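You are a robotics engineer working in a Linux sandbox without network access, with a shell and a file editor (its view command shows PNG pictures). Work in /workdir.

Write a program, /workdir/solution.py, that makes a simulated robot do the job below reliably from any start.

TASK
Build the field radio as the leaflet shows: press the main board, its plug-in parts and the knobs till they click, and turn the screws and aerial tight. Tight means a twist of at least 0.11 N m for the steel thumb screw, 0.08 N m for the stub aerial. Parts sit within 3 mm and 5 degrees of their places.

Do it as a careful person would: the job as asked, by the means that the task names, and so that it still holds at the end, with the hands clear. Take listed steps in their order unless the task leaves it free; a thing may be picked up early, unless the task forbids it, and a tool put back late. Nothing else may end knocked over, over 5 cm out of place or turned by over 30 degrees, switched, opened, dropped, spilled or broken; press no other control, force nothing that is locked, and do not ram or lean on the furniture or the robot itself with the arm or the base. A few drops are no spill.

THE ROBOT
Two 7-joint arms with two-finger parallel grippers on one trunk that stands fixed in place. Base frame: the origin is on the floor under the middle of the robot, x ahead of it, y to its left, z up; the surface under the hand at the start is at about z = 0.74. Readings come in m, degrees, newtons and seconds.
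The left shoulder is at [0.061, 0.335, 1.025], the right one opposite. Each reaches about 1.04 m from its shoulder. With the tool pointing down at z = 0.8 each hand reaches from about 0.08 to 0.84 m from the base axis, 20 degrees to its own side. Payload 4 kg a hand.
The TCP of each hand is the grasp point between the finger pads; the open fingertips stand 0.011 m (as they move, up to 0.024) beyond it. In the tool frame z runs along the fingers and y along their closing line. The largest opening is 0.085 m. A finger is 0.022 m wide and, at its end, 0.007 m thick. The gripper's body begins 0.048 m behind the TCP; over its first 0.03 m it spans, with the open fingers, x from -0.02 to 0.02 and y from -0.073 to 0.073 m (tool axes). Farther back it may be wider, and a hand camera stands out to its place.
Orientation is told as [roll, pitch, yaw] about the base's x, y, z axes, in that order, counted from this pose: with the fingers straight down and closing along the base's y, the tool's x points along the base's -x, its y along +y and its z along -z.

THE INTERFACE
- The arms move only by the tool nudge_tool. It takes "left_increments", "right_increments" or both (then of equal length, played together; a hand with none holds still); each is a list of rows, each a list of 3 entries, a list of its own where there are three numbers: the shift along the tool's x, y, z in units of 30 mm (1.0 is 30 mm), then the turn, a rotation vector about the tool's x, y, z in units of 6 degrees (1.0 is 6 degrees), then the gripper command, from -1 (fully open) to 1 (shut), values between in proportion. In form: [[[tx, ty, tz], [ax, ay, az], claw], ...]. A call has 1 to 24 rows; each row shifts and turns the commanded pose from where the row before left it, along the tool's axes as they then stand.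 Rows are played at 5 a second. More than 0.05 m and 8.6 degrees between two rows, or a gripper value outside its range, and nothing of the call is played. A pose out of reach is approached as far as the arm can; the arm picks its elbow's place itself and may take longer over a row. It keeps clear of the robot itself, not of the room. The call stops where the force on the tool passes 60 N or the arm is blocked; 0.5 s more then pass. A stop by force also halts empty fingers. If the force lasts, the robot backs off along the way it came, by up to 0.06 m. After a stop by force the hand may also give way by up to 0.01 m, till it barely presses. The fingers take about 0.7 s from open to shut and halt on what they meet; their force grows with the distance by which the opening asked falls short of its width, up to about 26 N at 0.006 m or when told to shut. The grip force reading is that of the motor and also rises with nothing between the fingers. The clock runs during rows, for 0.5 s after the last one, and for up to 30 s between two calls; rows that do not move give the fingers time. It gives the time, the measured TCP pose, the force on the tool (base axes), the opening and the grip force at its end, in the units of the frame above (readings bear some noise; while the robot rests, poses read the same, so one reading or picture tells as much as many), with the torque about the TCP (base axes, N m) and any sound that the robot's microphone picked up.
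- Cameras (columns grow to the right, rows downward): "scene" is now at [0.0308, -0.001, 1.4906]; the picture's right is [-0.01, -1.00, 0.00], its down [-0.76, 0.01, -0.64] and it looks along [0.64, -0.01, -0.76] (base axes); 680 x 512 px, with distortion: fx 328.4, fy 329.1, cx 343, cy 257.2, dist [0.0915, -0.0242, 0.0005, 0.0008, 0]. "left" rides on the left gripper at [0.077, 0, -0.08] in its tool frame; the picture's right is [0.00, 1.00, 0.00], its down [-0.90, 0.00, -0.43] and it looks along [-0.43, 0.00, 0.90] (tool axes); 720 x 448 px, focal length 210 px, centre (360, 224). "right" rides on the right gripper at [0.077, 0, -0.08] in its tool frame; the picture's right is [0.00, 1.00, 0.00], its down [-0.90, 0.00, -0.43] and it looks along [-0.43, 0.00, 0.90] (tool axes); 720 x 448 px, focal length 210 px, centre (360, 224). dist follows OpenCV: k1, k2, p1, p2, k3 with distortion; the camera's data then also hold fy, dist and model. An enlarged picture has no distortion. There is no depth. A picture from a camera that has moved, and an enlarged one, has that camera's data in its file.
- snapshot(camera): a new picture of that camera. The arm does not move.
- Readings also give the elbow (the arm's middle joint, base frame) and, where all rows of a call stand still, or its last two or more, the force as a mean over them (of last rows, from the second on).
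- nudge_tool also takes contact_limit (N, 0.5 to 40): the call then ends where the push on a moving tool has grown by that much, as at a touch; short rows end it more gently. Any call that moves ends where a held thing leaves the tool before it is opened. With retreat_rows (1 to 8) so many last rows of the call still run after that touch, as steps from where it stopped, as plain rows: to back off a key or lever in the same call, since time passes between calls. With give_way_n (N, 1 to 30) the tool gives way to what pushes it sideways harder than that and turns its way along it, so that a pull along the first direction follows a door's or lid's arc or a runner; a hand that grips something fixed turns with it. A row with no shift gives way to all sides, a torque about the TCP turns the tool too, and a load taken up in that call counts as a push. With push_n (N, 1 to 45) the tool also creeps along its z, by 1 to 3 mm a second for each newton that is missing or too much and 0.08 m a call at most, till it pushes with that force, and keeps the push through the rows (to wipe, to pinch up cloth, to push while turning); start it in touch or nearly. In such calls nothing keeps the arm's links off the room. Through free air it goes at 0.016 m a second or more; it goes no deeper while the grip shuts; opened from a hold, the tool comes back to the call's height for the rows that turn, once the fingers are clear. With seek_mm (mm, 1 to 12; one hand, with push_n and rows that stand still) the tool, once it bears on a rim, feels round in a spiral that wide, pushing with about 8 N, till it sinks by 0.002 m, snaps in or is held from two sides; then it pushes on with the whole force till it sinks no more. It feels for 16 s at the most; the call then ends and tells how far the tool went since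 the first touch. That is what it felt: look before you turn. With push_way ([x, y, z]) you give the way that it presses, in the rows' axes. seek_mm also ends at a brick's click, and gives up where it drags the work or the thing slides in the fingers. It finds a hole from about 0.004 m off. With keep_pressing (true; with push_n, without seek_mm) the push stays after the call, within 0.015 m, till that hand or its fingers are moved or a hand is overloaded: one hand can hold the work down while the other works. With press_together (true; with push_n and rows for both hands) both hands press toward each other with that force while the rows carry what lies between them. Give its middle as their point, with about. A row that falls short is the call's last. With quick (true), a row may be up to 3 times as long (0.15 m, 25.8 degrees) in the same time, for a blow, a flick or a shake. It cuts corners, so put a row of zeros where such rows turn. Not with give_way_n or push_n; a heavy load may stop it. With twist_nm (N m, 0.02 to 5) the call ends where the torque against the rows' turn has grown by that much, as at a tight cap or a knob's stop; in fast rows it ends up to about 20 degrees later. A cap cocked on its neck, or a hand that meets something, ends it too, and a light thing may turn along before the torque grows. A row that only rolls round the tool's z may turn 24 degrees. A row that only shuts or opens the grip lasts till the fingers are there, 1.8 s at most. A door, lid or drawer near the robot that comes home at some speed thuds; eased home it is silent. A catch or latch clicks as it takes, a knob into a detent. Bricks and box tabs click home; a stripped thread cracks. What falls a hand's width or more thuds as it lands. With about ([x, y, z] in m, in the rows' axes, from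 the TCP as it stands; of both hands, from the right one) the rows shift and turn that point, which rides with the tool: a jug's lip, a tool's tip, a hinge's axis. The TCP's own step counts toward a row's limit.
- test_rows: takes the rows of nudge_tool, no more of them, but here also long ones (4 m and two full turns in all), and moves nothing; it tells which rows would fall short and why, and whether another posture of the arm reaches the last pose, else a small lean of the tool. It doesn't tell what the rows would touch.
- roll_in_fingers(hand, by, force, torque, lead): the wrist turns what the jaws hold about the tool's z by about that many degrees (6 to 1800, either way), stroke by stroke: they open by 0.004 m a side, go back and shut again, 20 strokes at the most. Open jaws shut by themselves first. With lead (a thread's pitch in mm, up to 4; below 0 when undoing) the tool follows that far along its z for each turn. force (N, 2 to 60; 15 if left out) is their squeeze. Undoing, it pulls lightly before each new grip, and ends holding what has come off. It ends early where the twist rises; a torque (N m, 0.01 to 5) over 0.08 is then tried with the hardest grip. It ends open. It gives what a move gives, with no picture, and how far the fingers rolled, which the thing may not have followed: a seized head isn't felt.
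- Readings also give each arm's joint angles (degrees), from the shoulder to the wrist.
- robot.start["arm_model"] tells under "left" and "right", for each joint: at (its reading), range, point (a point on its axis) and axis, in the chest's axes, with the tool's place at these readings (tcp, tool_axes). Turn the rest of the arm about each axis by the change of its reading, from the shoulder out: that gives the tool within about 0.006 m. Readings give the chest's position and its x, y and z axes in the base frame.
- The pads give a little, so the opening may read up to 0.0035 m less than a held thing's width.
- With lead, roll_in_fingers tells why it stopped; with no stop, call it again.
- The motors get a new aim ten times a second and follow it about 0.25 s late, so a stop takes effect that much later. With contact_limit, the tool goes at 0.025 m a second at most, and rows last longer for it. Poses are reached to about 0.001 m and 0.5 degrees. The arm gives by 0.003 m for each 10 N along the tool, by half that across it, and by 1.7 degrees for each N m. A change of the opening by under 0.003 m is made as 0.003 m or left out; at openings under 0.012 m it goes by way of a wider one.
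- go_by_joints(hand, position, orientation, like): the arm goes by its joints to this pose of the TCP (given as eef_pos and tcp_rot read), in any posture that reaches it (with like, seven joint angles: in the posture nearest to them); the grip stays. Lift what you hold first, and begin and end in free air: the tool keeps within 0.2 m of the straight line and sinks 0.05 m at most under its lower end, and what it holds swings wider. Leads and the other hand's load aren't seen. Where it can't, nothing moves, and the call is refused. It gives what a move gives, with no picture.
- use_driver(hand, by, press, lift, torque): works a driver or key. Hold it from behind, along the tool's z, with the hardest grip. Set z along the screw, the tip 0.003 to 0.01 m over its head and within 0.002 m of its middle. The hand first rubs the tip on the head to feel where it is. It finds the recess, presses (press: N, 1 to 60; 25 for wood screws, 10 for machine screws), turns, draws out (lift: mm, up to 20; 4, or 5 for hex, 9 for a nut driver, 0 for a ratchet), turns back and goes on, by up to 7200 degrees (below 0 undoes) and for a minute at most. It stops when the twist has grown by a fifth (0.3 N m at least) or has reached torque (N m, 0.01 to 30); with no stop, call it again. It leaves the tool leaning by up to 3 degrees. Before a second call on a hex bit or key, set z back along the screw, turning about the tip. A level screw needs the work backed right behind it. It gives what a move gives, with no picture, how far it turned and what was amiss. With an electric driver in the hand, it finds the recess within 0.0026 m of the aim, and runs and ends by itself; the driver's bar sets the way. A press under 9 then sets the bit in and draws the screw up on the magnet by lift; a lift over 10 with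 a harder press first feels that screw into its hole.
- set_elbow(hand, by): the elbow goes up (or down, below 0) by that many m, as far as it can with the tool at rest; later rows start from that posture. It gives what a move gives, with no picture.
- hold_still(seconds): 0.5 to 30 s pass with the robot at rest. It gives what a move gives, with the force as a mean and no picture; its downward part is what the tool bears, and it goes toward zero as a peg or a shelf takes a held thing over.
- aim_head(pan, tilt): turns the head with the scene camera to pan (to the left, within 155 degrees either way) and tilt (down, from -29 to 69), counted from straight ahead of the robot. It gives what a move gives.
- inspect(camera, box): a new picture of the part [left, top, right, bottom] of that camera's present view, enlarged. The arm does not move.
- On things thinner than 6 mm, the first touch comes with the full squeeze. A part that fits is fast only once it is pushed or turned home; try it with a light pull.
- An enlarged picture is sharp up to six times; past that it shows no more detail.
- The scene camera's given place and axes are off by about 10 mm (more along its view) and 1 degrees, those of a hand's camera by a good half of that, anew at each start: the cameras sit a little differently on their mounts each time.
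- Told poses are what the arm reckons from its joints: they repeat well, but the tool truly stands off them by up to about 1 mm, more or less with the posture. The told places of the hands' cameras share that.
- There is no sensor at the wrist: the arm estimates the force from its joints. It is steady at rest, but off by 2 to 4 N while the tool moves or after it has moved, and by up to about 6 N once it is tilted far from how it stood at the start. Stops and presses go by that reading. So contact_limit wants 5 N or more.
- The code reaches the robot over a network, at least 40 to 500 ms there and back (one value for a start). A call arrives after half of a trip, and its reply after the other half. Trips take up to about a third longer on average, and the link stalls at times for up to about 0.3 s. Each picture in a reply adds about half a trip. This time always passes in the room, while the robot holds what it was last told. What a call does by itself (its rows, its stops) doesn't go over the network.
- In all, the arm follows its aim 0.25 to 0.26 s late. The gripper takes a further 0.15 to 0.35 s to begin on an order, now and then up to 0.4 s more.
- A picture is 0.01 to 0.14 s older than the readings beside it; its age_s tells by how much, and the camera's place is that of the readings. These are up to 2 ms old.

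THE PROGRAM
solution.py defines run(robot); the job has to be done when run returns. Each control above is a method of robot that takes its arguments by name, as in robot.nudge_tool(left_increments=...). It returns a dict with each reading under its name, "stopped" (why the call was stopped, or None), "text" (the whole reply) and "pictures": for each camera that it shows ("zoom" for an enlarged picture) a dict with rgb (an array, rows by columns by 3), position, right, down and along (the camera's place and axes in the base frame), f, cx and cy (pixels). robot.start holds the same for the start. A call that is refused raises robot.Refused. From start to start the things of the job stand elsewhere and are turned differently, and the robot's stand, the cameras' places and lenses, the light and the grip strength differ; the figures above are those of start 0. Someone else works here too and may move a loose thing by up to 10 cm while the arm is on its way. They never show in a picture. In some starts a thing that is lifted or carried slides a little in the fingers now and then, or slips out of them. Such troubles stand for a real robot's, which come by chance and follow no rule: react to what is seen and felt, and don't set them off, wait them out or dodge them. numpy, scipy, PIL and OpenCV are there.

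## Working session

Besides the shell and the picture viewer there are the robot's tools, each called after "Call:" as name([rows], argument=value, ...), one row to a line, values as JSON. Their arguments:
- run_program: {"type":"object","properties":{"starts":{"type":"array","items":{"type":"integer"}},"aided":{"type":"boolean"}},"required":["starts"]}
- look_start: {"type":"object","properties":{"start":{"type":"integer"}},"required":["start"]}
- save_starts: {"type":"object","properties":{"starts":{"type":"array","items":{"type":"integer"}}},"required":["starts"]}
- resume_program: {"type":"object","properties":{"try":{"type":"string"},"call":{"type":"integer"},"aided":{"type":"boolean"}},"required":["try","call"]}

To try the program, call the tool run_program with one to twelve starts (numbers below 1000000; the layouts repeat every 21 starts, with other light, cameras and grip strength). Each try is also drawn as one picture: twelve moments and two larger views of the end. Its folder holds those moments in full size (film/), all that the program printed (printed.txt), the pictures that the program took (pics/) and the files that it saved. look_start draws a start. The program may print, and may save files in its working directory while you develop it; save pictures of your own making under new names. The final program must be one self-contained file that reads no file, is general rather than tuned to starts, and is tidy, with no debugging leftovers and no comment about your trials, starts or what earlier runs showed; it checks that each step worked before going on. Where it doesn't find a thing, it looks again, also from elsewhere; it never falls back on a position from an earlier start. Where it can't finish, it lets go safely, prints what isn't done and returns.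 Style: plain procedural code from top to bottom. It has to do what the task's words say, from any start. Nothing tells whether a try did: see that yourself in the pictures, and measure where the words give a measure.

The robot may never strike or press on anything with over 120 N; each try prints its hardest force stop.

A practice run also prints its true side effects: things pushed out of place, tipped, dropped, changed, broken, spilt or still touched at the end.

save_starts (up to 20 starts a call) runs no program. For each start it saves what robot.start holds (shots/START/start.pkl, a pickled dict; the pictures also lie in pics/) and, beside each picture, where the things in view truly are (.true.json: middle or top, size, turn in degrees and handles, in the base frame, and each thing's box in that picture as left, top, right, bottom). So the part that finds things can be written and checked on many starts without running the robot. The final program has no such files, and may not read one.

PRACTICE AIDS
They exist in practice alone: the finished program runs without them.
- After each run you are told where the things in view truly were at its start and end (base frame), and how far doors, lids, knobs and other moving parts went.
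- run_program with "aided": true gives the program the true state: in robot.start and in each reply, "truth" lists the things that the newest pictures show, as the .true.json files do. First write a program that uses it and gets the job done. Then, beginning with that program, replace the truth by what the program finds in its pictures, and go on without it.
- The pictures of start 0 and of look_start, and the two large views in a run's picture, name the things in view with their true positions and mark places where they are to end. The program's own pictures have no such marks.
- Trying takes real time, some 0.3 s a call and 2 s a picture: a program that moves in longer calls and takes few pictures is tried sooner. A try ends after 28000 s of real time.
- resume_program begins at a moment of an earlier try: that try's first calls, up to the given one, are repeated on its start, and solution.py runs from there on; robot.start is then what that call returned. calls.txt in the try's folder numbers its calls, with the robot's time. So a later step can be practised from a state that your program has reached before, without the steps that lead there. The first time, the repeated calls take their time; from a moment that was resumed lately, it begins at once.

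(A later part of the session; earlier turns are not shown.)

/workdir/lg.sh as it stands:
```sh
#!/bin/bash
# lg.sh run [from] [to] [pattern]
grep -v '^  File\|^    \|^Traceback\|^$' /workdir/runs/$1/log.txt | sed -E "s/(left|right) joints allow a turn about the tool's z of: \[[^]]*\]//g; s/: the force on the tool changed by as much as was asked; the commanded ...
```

View /workdir/runs/012_start5/film.png

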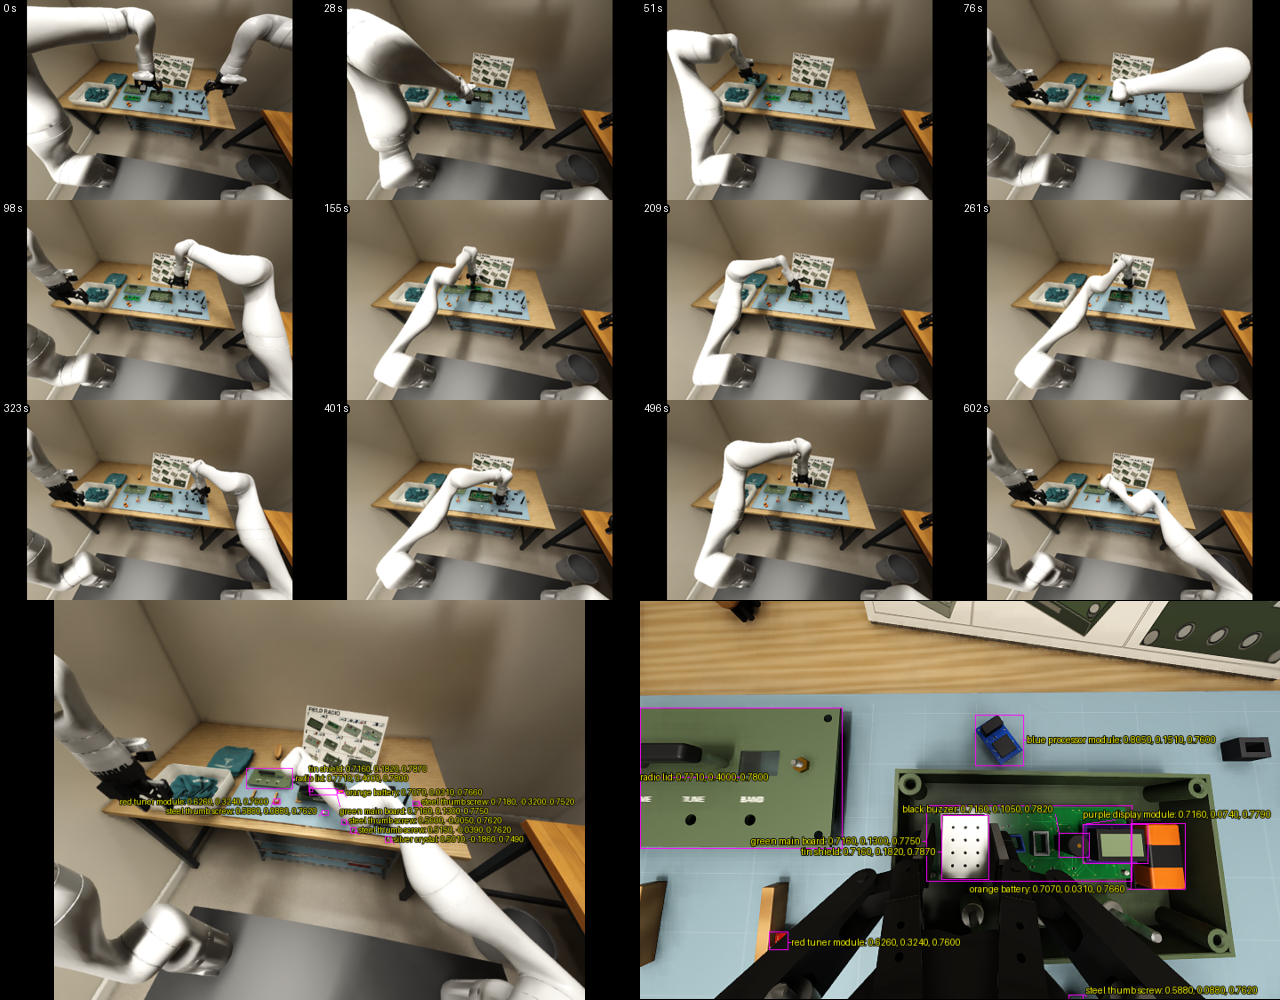

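```bash
cd /workdir && ls runs/012_start5/film; ./lg.sh 012_start13 70 175 | grep -v 'route\|CHECK'; echo; ./lg.sh 012_start4 70 | grep -v 'route\|CHECK\|contact_limit\|push_n: 10\|radio' | cut -c1-150
```

```text
00_0s.png
01_28s.png
02_51s.png
03_76s.png
04_98s.png
05_155s.png
06_209s.png
07_261s.png
08_323s.png
09_401s.png
10_496s.png
11_602s.png
[77 128s] close lid 960 [4.8 1.5]
[81 134s] {contact_limit: 10} z 831.9 F [-0.9 0.2 0. ] w 25.6 | 
[82 135s] pick lid left short -1.0 width 12.2 13.2 lean 1.0
[84 137s] held lid [0.2 0.17 0.18 0.22 0.22] [ 0.3 -0.1 -0.4 0.4 0.1 0. ]
[90 141s] radio case 140 0.91 [ 6.3 2.2 2.3 0.1 -1.6 1.1]
[93 144s] radio case 104 0.76 [ 2.3 0. -3.4 0. 1. 0. ]
[94 144s] held lid [0.21 0.27 0.3 0.24 0.18] [-0.3 0. 4.1 -0.9 -1.5 -0.5]
[95 147s] home [720.59 77.51 831.94] lean 1.75 base [711.47 71.46 750.19]
[96 147s] TRUTH [(radio lid, [712, 68, 819], -89, 1)]
[97 149s] {contact_limit: 6} z 848.7 F [-1.3 0.5 -3.5] w 12.7 | stopped in row 3 (left hand)
[97 149s] SHORT 16.06
[98 151s] {push_n: 10} z 848.0 F [-1.8 0.5 -2.8] w 12.7 | 
[98 151s] SHORT 14.06
[99 154s] {push_n: 18} z 846.0 F [-0.2 0.5 6.9] w 13.2 | 
[99 154s] SHORT 8.76
[100 156s] {push_n: 26} z 840.7 F [-0.8 1.4 15.7] w 14.4 | 
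[100 156s] SHORT 8.76
[101 158s] {push_n: 34} z 840.7 F [-5.4 3.1 23.8] w 14.4 | 
[101 158s] SHORT -0.73
[105 162s] TRUTH [(radio lid, [715, 68, 811], -90, 8)]
[113 177s] close screw 134 [5.3 2.9]
[117 186s] {contact_limit: 10} z 803.9 F [-1.9 0.3 -0.4] w 34.3 | 
[118 187s] pick screw right short -0.1 width 20 19.2 lean 9.0
[120 189s] held screw [0.3 0.59 0.56 0.34 0.36] [-2.5 -0.6 5.3 -5.1 -1.3 -3.6]
[123 193s] held screw [0.61 0.68 0.64 0.53 0.59] [ 0.6 -0.2 -2.4 5. 4.6 4.5]
[127 197s] {contact_limit: 5} z 804.2 F [-1.5 -0.1 0.1] w 19.2 | 
[127 197s] set down, short 1.4
[135 207s] close screw 122 [1.2 9.2]
[139 214s] {contact_limit: 10} z 797.5 F [0.6 2.1 0.8] w 34.3 | 
[140 215s] pick screw right short 0.7 width 20 19.59 lean 39.0
[142 216s] held screw [0.69 0.54 0.44 0.64 0.69] [ 0.4 -0.1 0.1 0.2 1.2 -0.1]
[148 223s] bar 276 [-0.6 -1. -0.8 -1.1 0.7 -0.6]
[151 226s] bar 225 [-0.5 1.4 1.3 0.6 -0.6 0.4]
[152 226s] held screw [0.43 0.49 0.53 0.61 0.55] [ 6.1 -0.1 -6.6 4.7 5.8 5.2]
[154 230s] {contact_limit: 6} z 800.7 F [-2.8 0.4 -1.7] w 19.6 | stopped in row 4 (right hand)
[154 230s] in bar, short 8.6
[155 247s] {push_n: 8, seek_mm: 3} z 795.1 F [-3. 0.2 0.2] w 19.6 | the right tool went since the first touch: [-0.00, -0.00, -0.00]
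[163 256s] close screw 93 [17.8 64.6]
[169 264s] close screw 95 [3.5 9.7]
[173 271s] {contact_limit: 10} z 804.2 F [-2.3 0. -0.1] w 34.0 | 
[174 272s] pick screw right short 0.4 width 20 19.59 lean 57.0

[77 128s] close board 378 [2.3 0.5]
[82 135s] pick board left short -0.1 width 17.7 17.7 lean 1.0
[84 136s] held board [0.63 0.35 0.44 0.64 0.63] [ 0.1 0.3 0.1 -0.1 -0.3 0.2]
[94 144s] held board [0.61 0.4 0.38 0.44 0.33] [-0.5 -0. -0.1 0.2 -0.4 0. ]
[95 147s] home [714.86 74.97 788.48] lean 0.54 base [704.38 68.36 752.99]
[96 147s] TRUTH [(green main board, [715, 82, 775], -90, 0)]
[97 149s] SHORT 2.72
[98 151s] SHORT 2.62
[99 153s] {push_n: 18} z 791.1 F [-0.1 0.1 9.5] w 17.7 | heard: snap
[99 153s] SHORT 1.22
[100 156s] {push_n: 26} z 789.7 F [-4.9 2. 17.6] w 17.7 | 
[100 156s] SHORT 1.12
[101 158s] {push_n: 34} z 789.6 F [-7.8 2.2 24.7] w 17.7 | 
[101 158s] SHORT -0.27
[105 162s] TRUTH [(green main board, [716, 81, 767], -90, 0)]
[113 176s] close display 233 [3.4 2. ]
[118 183s] pick display right short -1.1 width 34 34.0 lean 4.0
[120 184s] held display [0.73 0.61 0.56 0.44 0.5 ] [ 0.1 -0. 0.6 0.9 1.1 1.3]
[124 195s] held display [0.37 0.63 0.61 0.82 0.83] [3. 0.5 0.2 0.5 1.2 0.2]
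[128 199s] set down, short 2.7
[131 202s] test_rows right hand would fall short: row 10, 11, 12, 13, 14, 15 (row 10: joint 5, 7 at its end (1 is at the shoulder); short by 0.04 m an
[132 202s] test_rows right hand would fall short: row 3, 4, 5, 6, 7, 8, 9, 10, 11, 12, 13, 14, 15, 23, 24 (row 3: joint 5, 7 at its end (1 is at the s
[134 219s] go_by_joints {hand: right, position: [0.33, -0.52, 1.05], orientation: [0, -1.27e-14, 170]} z 960.1 F [-1.3 0.9 1.1] w 40.9 | 
[140 226s] close display 206 [1.8 0.9]
[145 234s] pick display left short 0.5 width 34 34.0 lean 1.0
[147 236s] held display [0.83 0.82 0.62 0.6 0.8 ] [-0. 0.2 -0.2 -0.7 -1. 1. ]
[157 246s] held display [0.8 0.67 0.61 0.5 0.45] [ 0.1 0.2 -0. -0.1 -0.1 -0. ]
[158 248s] home [712.76 24.82 797.97] lean 1.20 base [716. 80.97 763.55]
[159 248s] TRUTH [(purple display module, [715, 25, 786], 90, 2)]
[160 250s] SHORT 7.23
[161 253s] SHORT 6.73
[162 255s] {push_n: 18} z 804.7 F [-1.4 2.4 8.8] w 34.0 | 
[162 255s] SHORT 6.73
[163 258s] {push_n: 26} z 804.7 F [-5.8 4.5 18.8] w 34.0 | 
[163 258s] SHORT 6.73
[164 260s] {push_n: 34} z 804.7 F [-9. 6. 26.1] w 34.0 | 
[164 260s] SHORT 6.53
[168 264s] TRUTH [(purple display module, [715, 23, 783], 92, 15)]
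[168 264s] FAILED processor Traceback (most recent call last):
<run_path>.Trouble: there is no way to bring the processor to its place
[176 280s] close tuner 177 [1.6 1.4]
[177 280s] test_rows right hand would fall short: row 1, 2 (row 1: joint 7 at its end (1 is at the shoulder); short by 0.01 m and 1.0 degrees; another
[184 302s] pick tuner right short -0.2 width 14.7 15.2 lean 1.0
[186 304s] held tuner [0.72 0.76 0.76 0.49 0.52] [0.5 0.3 0.5 0. 1.7 0.1]
[191 320s] held tuner [0.21 0.45 0.43 0.44 0.46] [-1.5 0.8 -0.9 -4.7 -3.2 5.3]
[195 325s] set down, short 4.2
[205 339s] close tuner 186 [5. 5.8]
[210 346s] pick tuner left short -1.2 width 14.7 15.2 lean 2.0
[212 347s] held tuner [0.5 0.68 0.61 0.53 0.71] [-1.2 0.1 -0.2 1.5 0.2 3.4]
[222 356s] held tuner [0.45 0.72 0.48 0.5 0.57] [-1. 0.6 -0.8 -4.7 1.5 -3. ]
[223 359s] home [719. 131.57 799.05] lean 3.67 base [715.57 80.37 762.99]
[224 359s] TRUTH [(red tuner module, [717, 133, 785], -90, 1)]
[225 361s] SHORT 5.14
[226 364s] SHORT 4.94
[227 366s] {push_n: 18} z 804.0 F [-4.6 1. 9.8] w 15.2 | heard: snap
[227 366s] SHORT -0.65
[228 368s] {push_n: 26} z 798.4 F [-7.1 1.2 18.4] w 15.2 | 
[228 368s] SHORT -0.95
[229 371s] {push_n: 34} z 798.1 F [-10.3 2.3 25.9] w 15.2 | 
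[229 371s] SHORT -1.45
[233 375s] TRUTH [(red tuner module, [716, 133, 773], -90, 1)]
[233 375s] FAILED buzzer Traceback (most recent call last):
<run_path>.Trouble: there is no way to bring the buzzer to its place
[233 375s] FAILED crystal Traceback (most recent call last):
<run_path>.Trouble: there is no way to bring the crystal to its place
[241 406s] close battery 202 [2.7 2.6]
[246 414s] pick battery right short 0.3 width 48 48.09 lean 22.0
[248 415s] held battery [0.48 0.53 0.49 0.14 0.18] [ 3.4 1. -2.9 -5.6 -16. -2. ]
[251 424s] held battery [0.69 0.53 0.62 0.46 0.5 ] [0.6 0.1 0.6 0.8 2.4 0.6]
[255 428s] set down, short 8.9
[263 435s] close battery 211 [6.1 4.3]
[268 443s] pick battery right short -0.7 width 48 48.09 lean 1.0
[270 444s] held battery [0.9 0.32 0.35 0.38 0.83] [ 0.6 0.4 -0.9 0.3 0.1 0.2]
[273 449s] held battery [0.86 0.37 0.41 0.77 0.8 ] [0. 0.4 0.1 0.3 0.2 0.3]
[277 454s] set down, short 4.7
[285 460s] close battery 208 [2.3 1.2]
[290 468s] pick battery right short -0.9 width 48 48.09 lean 1.0
[292 470s] held battery [0.83 0.68 0.38 0.43 0.52] [ 0.1 0.1 -0.6 0.6 -1.2 -0.2]
[302 480s] held battery [0.27 0.15 0.28 0.45 0.48] [-0.7 0.4 -1.6 -0.6 -4.4 -2.7]
[303 482s] home [708.04 -18.23 785.55] lean 5.31 base [708.92 67.42 753.01]
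[304 482s] TRUTH [(orange battery, [710, -21, 787], 87, 7)]
[308 487s] SHORT 16.55
[309 489s] SHORT 16.35
[310 491s] {push_n: 18} z 801.9 F [-1.9 1.5 10. ] w 50.3 | 
[310 491s] SHORT 16.25
[311 494s] {push_n: 26} z 801.8 F [-1.5 0.8 17.3] w 50.3 | 
[311 494s] SHORT 15.85
[312 496s] {push_n: 34} z 801.4 F [-3.5 -0.6 25.6] w 50.3 | 
[312 496s] SHORT 15.65
[316 500s] TRUTH [(orange battery, [709, -21, 775], 88, 24)]
[324 512s] close shield 192 [2.3 0.6]
[329 520s] pick shield left short -0.5 width 40 40.09 lean 1.0
[331 522s] held shield [0.85 0.58 0.58 0.54 0.5 ] [ 0.5 0.2 -0.8 -0.6 0.2 0.3]
[334 525s] held shield [0.81 0.6 0.65 0.49 0.8 ] [ 0.3 0.1 -0.3 0.1 0.1 -0.3]
[338 530s] set down, short 1.2
[346 536s] close shield 208 [ 1.3 179.5]
[351 544s] pick shield left short -0.6 width 40 40.09 lean 3.0
[353 546s] held shield [0.79 0.67 0.54 0.57 0.81] [-1. 0.3 0.4 -0.1 -1.5 0.2]
[363 555s] held shield [0.66 0.56 0.55 0.64 0.65] [0.9 0.3 0.9 1.1 0.6 0.6]
[364 558s] home [716.59 132.21 793.16] lean 1.52 base [715.19 80.19 763. ]
[365 558s] TRUTH [(tin shield, [715, 134, 783], 90, 2)]
[366 559s] SHORT -0.26
[367 562s] SHORT -0.86
[368 564s] {push_n: 18} z 792.3 F [-0.9 0.6 9.2] w 40.1 | heard: snap
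[368 564s] SHORT -1.96
[369 566s] {push_n: 26} z 791.2 F [-7.8 3.9 19.1] w 40.1 | 
[369 566s] SHORT -2.06
[370 569s] {push_n: 34} z 791.1 F [-8.3 4.4 25.1] w 40.1 | 
[370 569s] SHORT -2.66
[374 573s] TRUTH [(tin shield, [716, 133, 775], 90, 0)]
```

```bash
cd /workdir; ls; wc -l src/*; cat src/a_geometry.py src/b_models.py
```

```text
Ds.pkl
base.py
build.py
cal.pkl
colours.pkl
dev.py
devhooks.py
e1.py
e2.py
e3.py
exp_base.py
fits.pkl
geo.py
lg.sh
loc.pkl
mont.py
pics
runs
sh.py
sheet.py
shots
solution.py
src
src_bak1
start0
t1.py
t10.py
t11.py
t12.py
t13.py
t14.py
t15.py
t16.py
t17.out
t17.py
t18.py
t19.py
t2.py
t20.py
t21.py
t22.py
t23.py
t3.py
t4.py
t5.py
t6.py
t7.py
t8.py
t9.py
tex.pkl
tools_truth.py
v
  229 src/a_geometry.py
  136 src/b_models.py
   90 src/c_fit.py
  279 src/d_search.py
   78 src/d_world.py
  285 src/e_robot.py
  268 src/f_scene.py
  211 src/g_plan.py
  216 src/h_job.py
 1792 total
import functools
import itertools
import re

import cv2
import numpy as np
from scipy.optimize import least_squares
from scipy.spatial import ConvexHull
from scipy.spatial.transform import Rotation

cv2.setNumThreads(1)


# ---------------------------------------------------------------- poses (4 x 4, mm and degrees)

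X, Y, Z = np.eye(3)
ROUND = 24


def unit(v):
    return np.asarray(v) / np.maximum(np.linalg.norm(v, axis=-1, keepdims=True), 1e-12)


def pose(position=(0, 0, 0), axes=np.eye(3)):
    """A pose, or a stack of them."""
    T = np.zeros(np.broadcast_shapes(np.shape(position)[:-1], np.shape(axes)[:-2]) + (4, 4))
    T[..., :3, :3] = axes
    T[..., :3, 3] = position
    T[..., 3, 3] = 1
    return T


def shift(x=0.0, y=0.0, z=0.0):
    return pose((x, y, z))


def turn(rotvec):
    return pose(axes=Rotation.from_rotvec(rotvec, degrees=True).as_matrix())


def inverse(T):
    back = np.swapaxes(T[..., :3, :3], -1, -2)
    return pose(-(back @ T[..., :3, 3:])[..., 0], back)


def apply(T, points):
    points = np.asarray(points, float)
    return points @ np.swapaxes(T[..., :3, :3], -1, -2) + (T[..., None, :3, 3] if T.ndim > 2 and points.ndim > 1 else T[..., :3, 3])


def rotvec_of(T):
    return Rotation.from_matrix(T[..., :3, :3]).as_rotvec(degrees=True)


def angle_between(a, b):
    return np.degrees(np.arccos(np.clip(np.sum(unit(a) * unit(b), -1), -1, 1)))


def swing(a, b):
    """The shortest rotation that takes direction a to direction b."""
    axis = np.cross(a, b) + 1e-9 * np.cross(a, (0.8, 0.6, 0.1))
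    return turn(unit(axis) * np.asarray(angle_between(a, b))[..., None])


def about(T, point):
    """T carried out about a point instead of the origin."""
    return pose(point) @ T @ pose(-np.asarray(point))


def step_of(six):
    return pose(six[:3]) @ turn(six[3:])


def gap(A, B):
    """Distance and angle between two poses."""
    return np.linalg.norm(A[..., :3, 3] - B[..., :3, 3], axis=-1), np.linalg.norm(rotvec_of(inverse(A) @ B), axis=-1)


def spin(degrees):
    return turn(np.multiply.outer(degrees, Z))


def wrapped(degrees):
    return (degrees + 180) % 360 - 180


# ---------------------------------------------------------------- solids and models

def prism(outline, z0, z1):
    return np.array([(x, y, z) for z in (z0, z1) for x, y in outline])


def box(w, d, z0, z1, x=0.0, y=0.0):
    return prism([(x + i * w / 2, y + j * d / 2) for i in (-1, 1) for j in (-1, 1)], z0, z1)


def wedge(near, far, d, z0, z1, x=0.0):
    """A trapezoid prism, as the keyed plugs and sockets are."""
    return prism([(x + i * w / 2, y) for i in (-1, 1) for w, y in ((near, -d / 2), (far, d / 2))], z0, z1)


def lathe(profile, x=0.0, y=0.0, sides=32):
    """A turned shape from (diameter, height) pairs."""
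    a = np.arange(sides) * 2 * np.pi / sides
    return np.vstack([np.c_[x + d / 2 * np.cos(a), y + d / 2 * np.sin(a), np.full(sides, z)] for d, z in profile])


def rod(d, z0, z1, x=0.0, y=0.0, sides=32):
    return lathe([(d, z0), (d, z1)], x, y, sides)


def rounded(w, d, z0, z1, r, x=0.0, y=0.0):
    corners = box(w - 2 * r, d - 2 * r, z0 + r, z1 - r, x, y)
    octant = unit(np.array([v for v in itertools.product(range(4), repeat=3) if sum(v) == 3], float))
    return np.vstack([c + r * octant * np.sign(c - corners.mean(0)) for c in corners])


def solid(points, material, hollow=None, ribbed=False):
    """A convex solid, less an optional convex hollow."""
    return {'hull': ConvexHull(points), 'material': material, 'ribbed': ribbed,
            'hollow': None if hollow is None else ConvexHull(hollow)}


def planes_of(hull):
    return hull.equations[np.unique(hull.equations.round(4) + 0.0, axis=0, return_index=True)[1]]


def edge_samples(hull, spacing):
    """Points along a hull's edges, each with its tangent and the normals of its two faces."""
    segments = []
    for i, (corners, neighbours) in enumerate(zip(hull.simplices, hull.neighbors)):
        for k, j in enumerate(neighbours):
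            if j > i and hull.equations[i, :3] @ hull.equations[j, :3] < 0.9999:
                segments.append([*hull.points[np.delete(corners, k)], hull.equations[i, :3], hull.equations[j, :3]])
    a, b, n1, n2 = np.array(segments).transpose(1, 0, 2)
    length = np.linalg.norm(b - a, axis=1)
    ends = np.cumsum(length)
    s = np.arange(spacing / 2, ends[-1], spacing)
    i = np.searchsorted(ends, s)
    return np.stack([b[i] + (a - b)[i] * ((ends[i] - s) / length[i])[:, None], unit(b - a)[i], n1[i], n2[i]], 1)


def face_samples(hull, spacing):
    """Points spread evenly over a hull's faces, each with its normal."""
    a, b, c = hull.points[hull.simplices].transpose(1, 0, 2)
    ends = np.cumsum(np.linalg.norm(np.cross(b - a, c - a), axis=1) / 2)
    s = np.arange(spacing ** 2 / 2, ends[-1], spacing ** 2)
    i = np.searchsorted(ends, s)
    u, v = (np.arange(len(s))[:, None] * [0.754878, 0.569840] % 1).T
    u, v = np.where(u + v > 1, [1 - u, 1 - v], [u, v])
    return np.stack([a[i] + (b - a)[i] * u[:, None] + (c - a)[i] * v[:, None], hull.equations[i, :3]], 1)


def model(solids, spacing=1.0, fold=1, usual=(0,), dots=()):
    """Solids with what the cameras and the planner need of them.

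    fold is how often the shape repeats about z; usual lists the tilts at which it likes to lie; dots are small marks on its top.
    """
    edges, faces, materials, ribbed, edge_owner, shapes = [], [], [], [], [], []
    for k, s in enumerate(solids):
        outer = planes_of(s['hull'])
        inner = None if s['hollow'] is None else planes_of(s['hollow'])
        shapes.append((outer, inner, s['hull'].points.mean(0), np.ptp(s['hull'].points, axis=0)))
        e, f = edge_samples(s['hull'], spacing), face_samples(s['hull'], 2 * spacing)
        if inner is not None:
            e = np.vstack([e, edge_samples(s['hollow'], spacing) * np.array([1, 1, -1, -1])[:, None]])
            walls = face_samples(s['hollow'], 2 * spacing) * np.array([1, -1])[:, None]
            walls = walls[depth_in(outer, walls[:, 0]) > 0.05]
            f = np.vstack([f[depth_in(inner, f[:, 0]) < -0.05], walls])
        for other in solids[k + 1:]:
            if other['hollow'] is None:
                f = f[depth_in(planes_of(other['hull']), f[:, 0] + 0.03 * f[:, 1]) < 0]
        edges.append(e)
        faces.append(f)
        edge_owner += [k] * len(e)
        materials += [s['material']] * len(f)
        ribbed.extend(s['ribbed'] & (np.abs(f[:, 1, 2]) < 0.1) & (depth_in(outer, f[:, 0]) < 0.1))
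    corners = np.vstack([s['hull'].points for s in solids])
    edges = np.vstack(edges)
    return {'solids': solids, 'shapes': shapes, 'spacing': spacing, 'edges': edges, 'edge_owner': np.array(edge_owner),
            'smooth': np.sum(edges[:, 2] * edges[:, 3], 1) > 0.75, 'faces': np.vstack(faces),
            'materials': np.array(materials), 'ribbed': np.array(ribbed), 'usual': np.array(usual),
            'dots': np.reshape(dots, (-1, 3)), 'corners': corners[ConvexHull(corners).vertices],
            'middle': (corners.min(0) + corners.max(0)) / 2, 'size': np.ptp(corners, axis=0), 'fold': fold, 'aspects': {}}


def depth_in(planes, points):
    return -(points @ planes[:, :3].T + planes[:, 3]).max(1)


def crossing(planes, points, eye, grow):
    """From where to where the lines from the points to the eye run inside a convex shape."""
    a = points @ planes[:, :3].T + (planes[:, 3] - grow)
    b = planes[:, :3] @ eye + (planes[:, 3] - grow)
    t = a / (a - b + 1e-12)
    return np.where(a > b, t, 0).max(1).clip(0), np.where(a <= b, t, 1).min(1).clip(max=1)


def hidden_by(m, points, eye, grow=-0.08):
    """Which points the model hides from the eye; all in the model's frame."""
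    hidden = np.zeros(len(points), bool)
    rays = unit(points - eye)
    for outer, inner, middle, size in m['shapes']:
        off = np.linalg.norm(np.cross(middle - eye, rays), axis=1)
        i = np.flatnonzero(~hidden & (off < 0.75 * np.linalg.norm(size) + grow))
        if len(i):
            t0, t1 = crossing(outer, points[i], eye, grow)
            blocked = t0 < t1
            if inner is not None:
                h0, h1 = crossing(inner, points[i], eye, -grow)
                blocked &= (h0 > t0) | (h1 < t1)
            hidden[i] = blocked
    return hidden


def visible_edges(m, eye):
    point, _, n1, n2 = m['edges'].transpose(1, 0, 2)
    a, b = np.sum(n1 * (eye - point), 1) > 0, np.sum(n2 * (eye - point), 1) > 0
    seen = np.where(m['smooth'], a != b, a | b)
    seen[seen] = ~hidden_by(m, point[seen], eye)
    return seen


def visible_faces(m, eye):
    point, normal = m['faces'].transpose(1, 0, 2)
    facing = np.sum(normal * unit(eye - point), 1).clip(0)
    seen = np.flatnonzero(facing > 0)
    facing[seen[hidden_by(m, point[seen], eye)]] = 0
    return facing


# ---------------------------------------------------------------- the radio's parts (mm; x to the right, y to the back)

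CORNERS = [(-100, 50), (100, 50), (-100, -50), (100, -50)]
SHAFTS = [(-58, -38), (-8, -38), (42, -38)]
BOARD_HOLES = [(-74, -23), (-74, 23), (74, -23), (74, 23)]
BOARD_AT = (-12, 10)
BAY_AT = (87, 0)
STUD_AT = (83, 10)
BAR_HOLES = (-90, -30, 30, 90)


def case_solids():
    solids = [solid(box(220, 120, 0, 36), 'olive', box(214, 114, 3, 36)),
              solid(box(31.4, 53.4, 3, 11, *BAY_AT), 'black', box(27.4, 49.4, 3, 11, *BAY_AT))]
    solids += [solid(rod(14, 3, 36, x, y), 'olive', rod(6.4, 20, 36, x, y)) for x, y in CORNERS]
    for x, y in np.sign(CORNERS):
        solids += [solid(box(8, 30, 0, 13, 114.3 * x, 53.3 * y), 'wood'), solid(box(22, 8, 0, 13, 99 * x, 64.3 * y), 'wood')]
    for x, y in SHAFTS:
        solids += [solid(rod(15.2, 3, 21, x, y), 'metal'), solid(lathe([(6, 21), (6, 50), (4.4, 51)], x, y), 'metal')]
    for x, y in BOARD_HOLES:
        x, y = x + BOARD_AT[0], y + BOARD_AT[1]
        solids += [solid(rod(7.2, 3, 9, x, y), 'metal'), solid(lathe([(3.7, 9), (3.7, 14), (1.7, 15)], x, y), 'metal')]
    return solids


def board_solids():
    top = 1.6
    solids = [solid(box(160, 56, 0, top), 'green'),
              solid(box(34.4, 44.4, top, 5.5, -52, 0), 'metal', box(30.6, 40.6, top, 5.5, -52, 0)),
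              solid(wedge(21, 13, 11.7, top, 9.6, -52), 'red', wedge(15.5, 10.5, 7.5, top, 9.6, -52)),
              solid(wedge(23.5, 16.5, 12.7, top, 9.6, -18), 'blue', wedge(18.3, 13.7, 8.5, top, 9.6, -18)),
              solid(box(11.7, 17.7, top, 9.6, 5), 'grey', box(7.5, 13.5, top, 9.6, 5)),
              solid(box(11.7, 11.7, top, 9.6, 25), 'black', box(7.5, 7.5, top, 9.6, 25)),
              solid(wedge(31, 22, 11.7, top, 9.6, 56), 'purple', wedge(25.5, 19.5, 7.5, top, 9.6, 56))]
    return solids + [solid(rod(4.5, top - 0.05, top, x, y), 'hole') for x, y in BOARD_HOLES]


def lid_solids():
    top = 7
    solids = [solid(box(220, 120, 4, top), 'olive', box(34, 22, 4, top, 44, 10)),
              solid(rounded(85, 12.2, 25.5, 37, 2.5, -21, 10), 'black'),
              solid(rod(13, top, 10, *STUD_AT), 'brass'), solid(rod(6, 10, 17, *STUD_AT), 'metal')]
    solids += [solid(rod(9, top, 25, x, 10), 'olive') for x in (-56, 14)]
    solids += [solid(rod(7, top - 0.05, top, x, y), 'hole') for x, y in CORNERS]
    return solids + [solid(rod(9, top - 0.05, top, x, y), 'hole') for x, y in SHAFTS]


def holder(w, d):
    return model([solid(box(w + 10, d + 10, 0, 12), 'black', box(w + 2, d + 2, 0, 12))], fold=2)


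MODELS = {
    'mat': model([solid(box(860, 340, -12, 0), 'mat')], 6),
    'bar': model([solid(box(200, 20, 0, 12), 'black')] + [solid(rod(7, 11.95, 12, x), 'hole') for x in BAR_HOLES], 1.5, 2),
    'tuner holder': holder(15, 7),
    'processor holder': holder(18, 8),
    'display holder': holder(25, 7),
    'crystal holder': holder(7, 13),
    'buzzer holder': holder(7, 7),
    'case': model(case_solids(), 2.5),
    'board': model(board_solids(), 1.5),
    'lid': model(lid_solids(), 2.5),
    'tuner': model([solid(wedge(15, 10, 7, 0, 7), 'black'), solid(box(21, 30, 7, 8.6), 'red'),
                    solid(box(14.7, 18, 8.6, 15.6), 'metal')],
                   dots=[(1.2, 12.7, 8.6), (6.3, 12.7, 8.6), (-8.1, 12.6, 8.6), (8.1, 10.8, 8.6), (-8.1, 10.6, 8.6)]),
    'processor': model([solid(wedge(18, 13, 8, 0, 7), 'black'), solid(box(24, 40, 7, 8.6), 'blue'),
                        solid(box(16, 16, 8.6, 11, 0, 8), 'black'), solid(box(18, 9, 8.6, 16.6, 0, -12), 'black')]),
    'display': model([solid(wedge(25, 19, 7, 0, 7), 'black'), solid(box(38, 28, 7, 8.6), 'purple'),
                      solid(box(34, 22, 8.6, 17.6), 'black'), solid(box(29, 15, 17.6, 17.8), 'screen')],
                     dots=[(2, 11.8, 8.6), (16.4, -11.9, 8.6)]),
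    'crystal': model([solid(box(7, 13, 0, 7), 'black'), solid(rounded(13, 21, 7, 16, 2), 'metal')], fold=2, usual=(70, 90)),
    'buzzer': model([solid(box(7, 7, 0, 7), 'black'), solid(lathe([(15, 7), (15, 17.4), (14, 18)]), 'black'),
                     solid(rod(2.8, 18, 18.1), 'brass')], fold=4, usual=(0, 90, 180), dots=[(0, 0, 18.1)]),
    'battery': model([solid(rounded(26, 48, 0, 18, 2.5), 'orange'), solid(rounded(26.1, 16.3 + 5, -0.05, 18.05, 2.5).clip((-99, -8.15, -99), (99, 8.15, 99)), 'black')], fold=2, usual=(0, 90)),
    'shield': model([solid(box(30, 40, 0, 21), 'metal', box(28, 38, 0, 20))], fold=2,
                    dots=[(x, y, 21) for x in (-8, 0, 8) for y in (-12, -4, 4, 12)]),
    'screw': model([solid(lathe([(4, 0), (6, 1), (6, 9)]), 'steel'), solid(rod(11.6, 9, 15), 'steel'),
                    solid(rod(20, 15, 25), 'steel', ribbed=True)], fold=ROUND, usual=(0, 65, 90)),
    'knob': model([solid(lathe([(22.3, 0), (22.3, 15), (19, 17)]), 'black', rod(8, 0, 12), True), solid(rod(15.2, 17, 17.1), 'metal')], fold=ROUND, usual=(0, 90, 180)),
    'aerial': model([solid(rod(15, 0, 11.5), 'brass'), solid(lathe([(14, 11.5), (14, 45), (9, 92), (7, 95)]), 'black')], 1.5, ROUND),
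}


# ---------------------------------------------------------------- the gripper (tool frame)

def fingertip(opening):
    """How far the fingertips stand beyond the TCP."""
    return np.sqrt(57.5 ** 2 - (opening / 2 - 5.5) ** 2) - 33.5


def slab(half_width, outline, side=1):
    """A plate of the finger linkage, from its (y, z) outline."""
    return np.array([(x, side * y, z) for x in (-half_width, half_width) for y, z in outline])


def pad_solids(opening):
    tip = fingertip(opening)
    outline = [(side * x, tip - z) for side in (-1, 1) for x, z in ((11, 37.5), (11, 5), (10.3, 2.5), (8.5, 0.7), (6, 0))]
    return [solid(np.array([(x, side * (opening / 2 + y), z) for x, z in outline for y in layer]), material)
            for side in (-1, 1) for layer, material in (((0, 1.5), 'black'), ((1.5, 7), 'grey'))]


def finger_solids(opening):
    y, z = opening / 2, fingertip(opening)
    crank = np.radians(45.6 * (1 - opening / 85) - 7)
    cy, cz = 30.6 + 31.7 * np.cos(crank), -83.5 + 31.7 * np.sin(crank)
    back = [(y + 7, z - 5), (y + 11, z - 5), (y + 13.5, z - 10), (y + 14, z - 38), (y + 7, z - 38)]
    knuckle = [(y + 1, z - 46), (y + 3, z - 39), (y + 13, z - 38), (y + 15, z - 45), (20, -82), (6, -78)]
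    link = [(y + 12, z - 34), (y + 28, z - 44), (y + 33, z - 51), (cy + 7, cz), (cy, cz - 7), (25, -90)]
    return [solid(slab(half, outline, side), 'black') for side in (-1, 1)
            for half, outline in ((7.5, back), (19.5, knuckle), (16, link))]


def body_solids():
    return [solid(box(60, 50, -80, -62), 'black'), solid(rod(78, -150, -72, sides=16), 'black'),
            solid(rod(94, -355, -145, sides=16), 'white'), solid(box(34, 30, -114, -78, 84), 'black'),
            solid(box(50, 14, -125, -95, 55), 'black'), solid(box(30, 36, -132, -90, -47), 'black'),
            solid(box(50, 94, -205, -140, 62), 'white')]


@functools.cache
def gripper_points(opening):
    """Points on the fingers' ends (closely set) and on the rest of the hand, for collision checks."""
    def skin(solids, spacing):
        return np.vstack([s['hull'].points for s in solids] + [edge_samples(s['hull'], spacing)[:, 0] for s in solids]
                         + [face_samples(s['hull'], 1.5 * spacing)[:, 0] for s in solids])

    def thinned(points, cell):
        return points[np.unique(np.round(points / cell), axis=0, return_index=True)[1]]

    fingers = finger_solids(opening)
    near = thinned(skin(pad_solids(opening) + fingers[::3], 2.5), 1.5)
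    far = thinned(skin(fingers[1::3] + fingers[2::3], 7), 6)
    return near[near[:, 2] > fingertip(opening) - 30], np.vstack([far, thinned(skin(body_solids(), 14), 10)])
```

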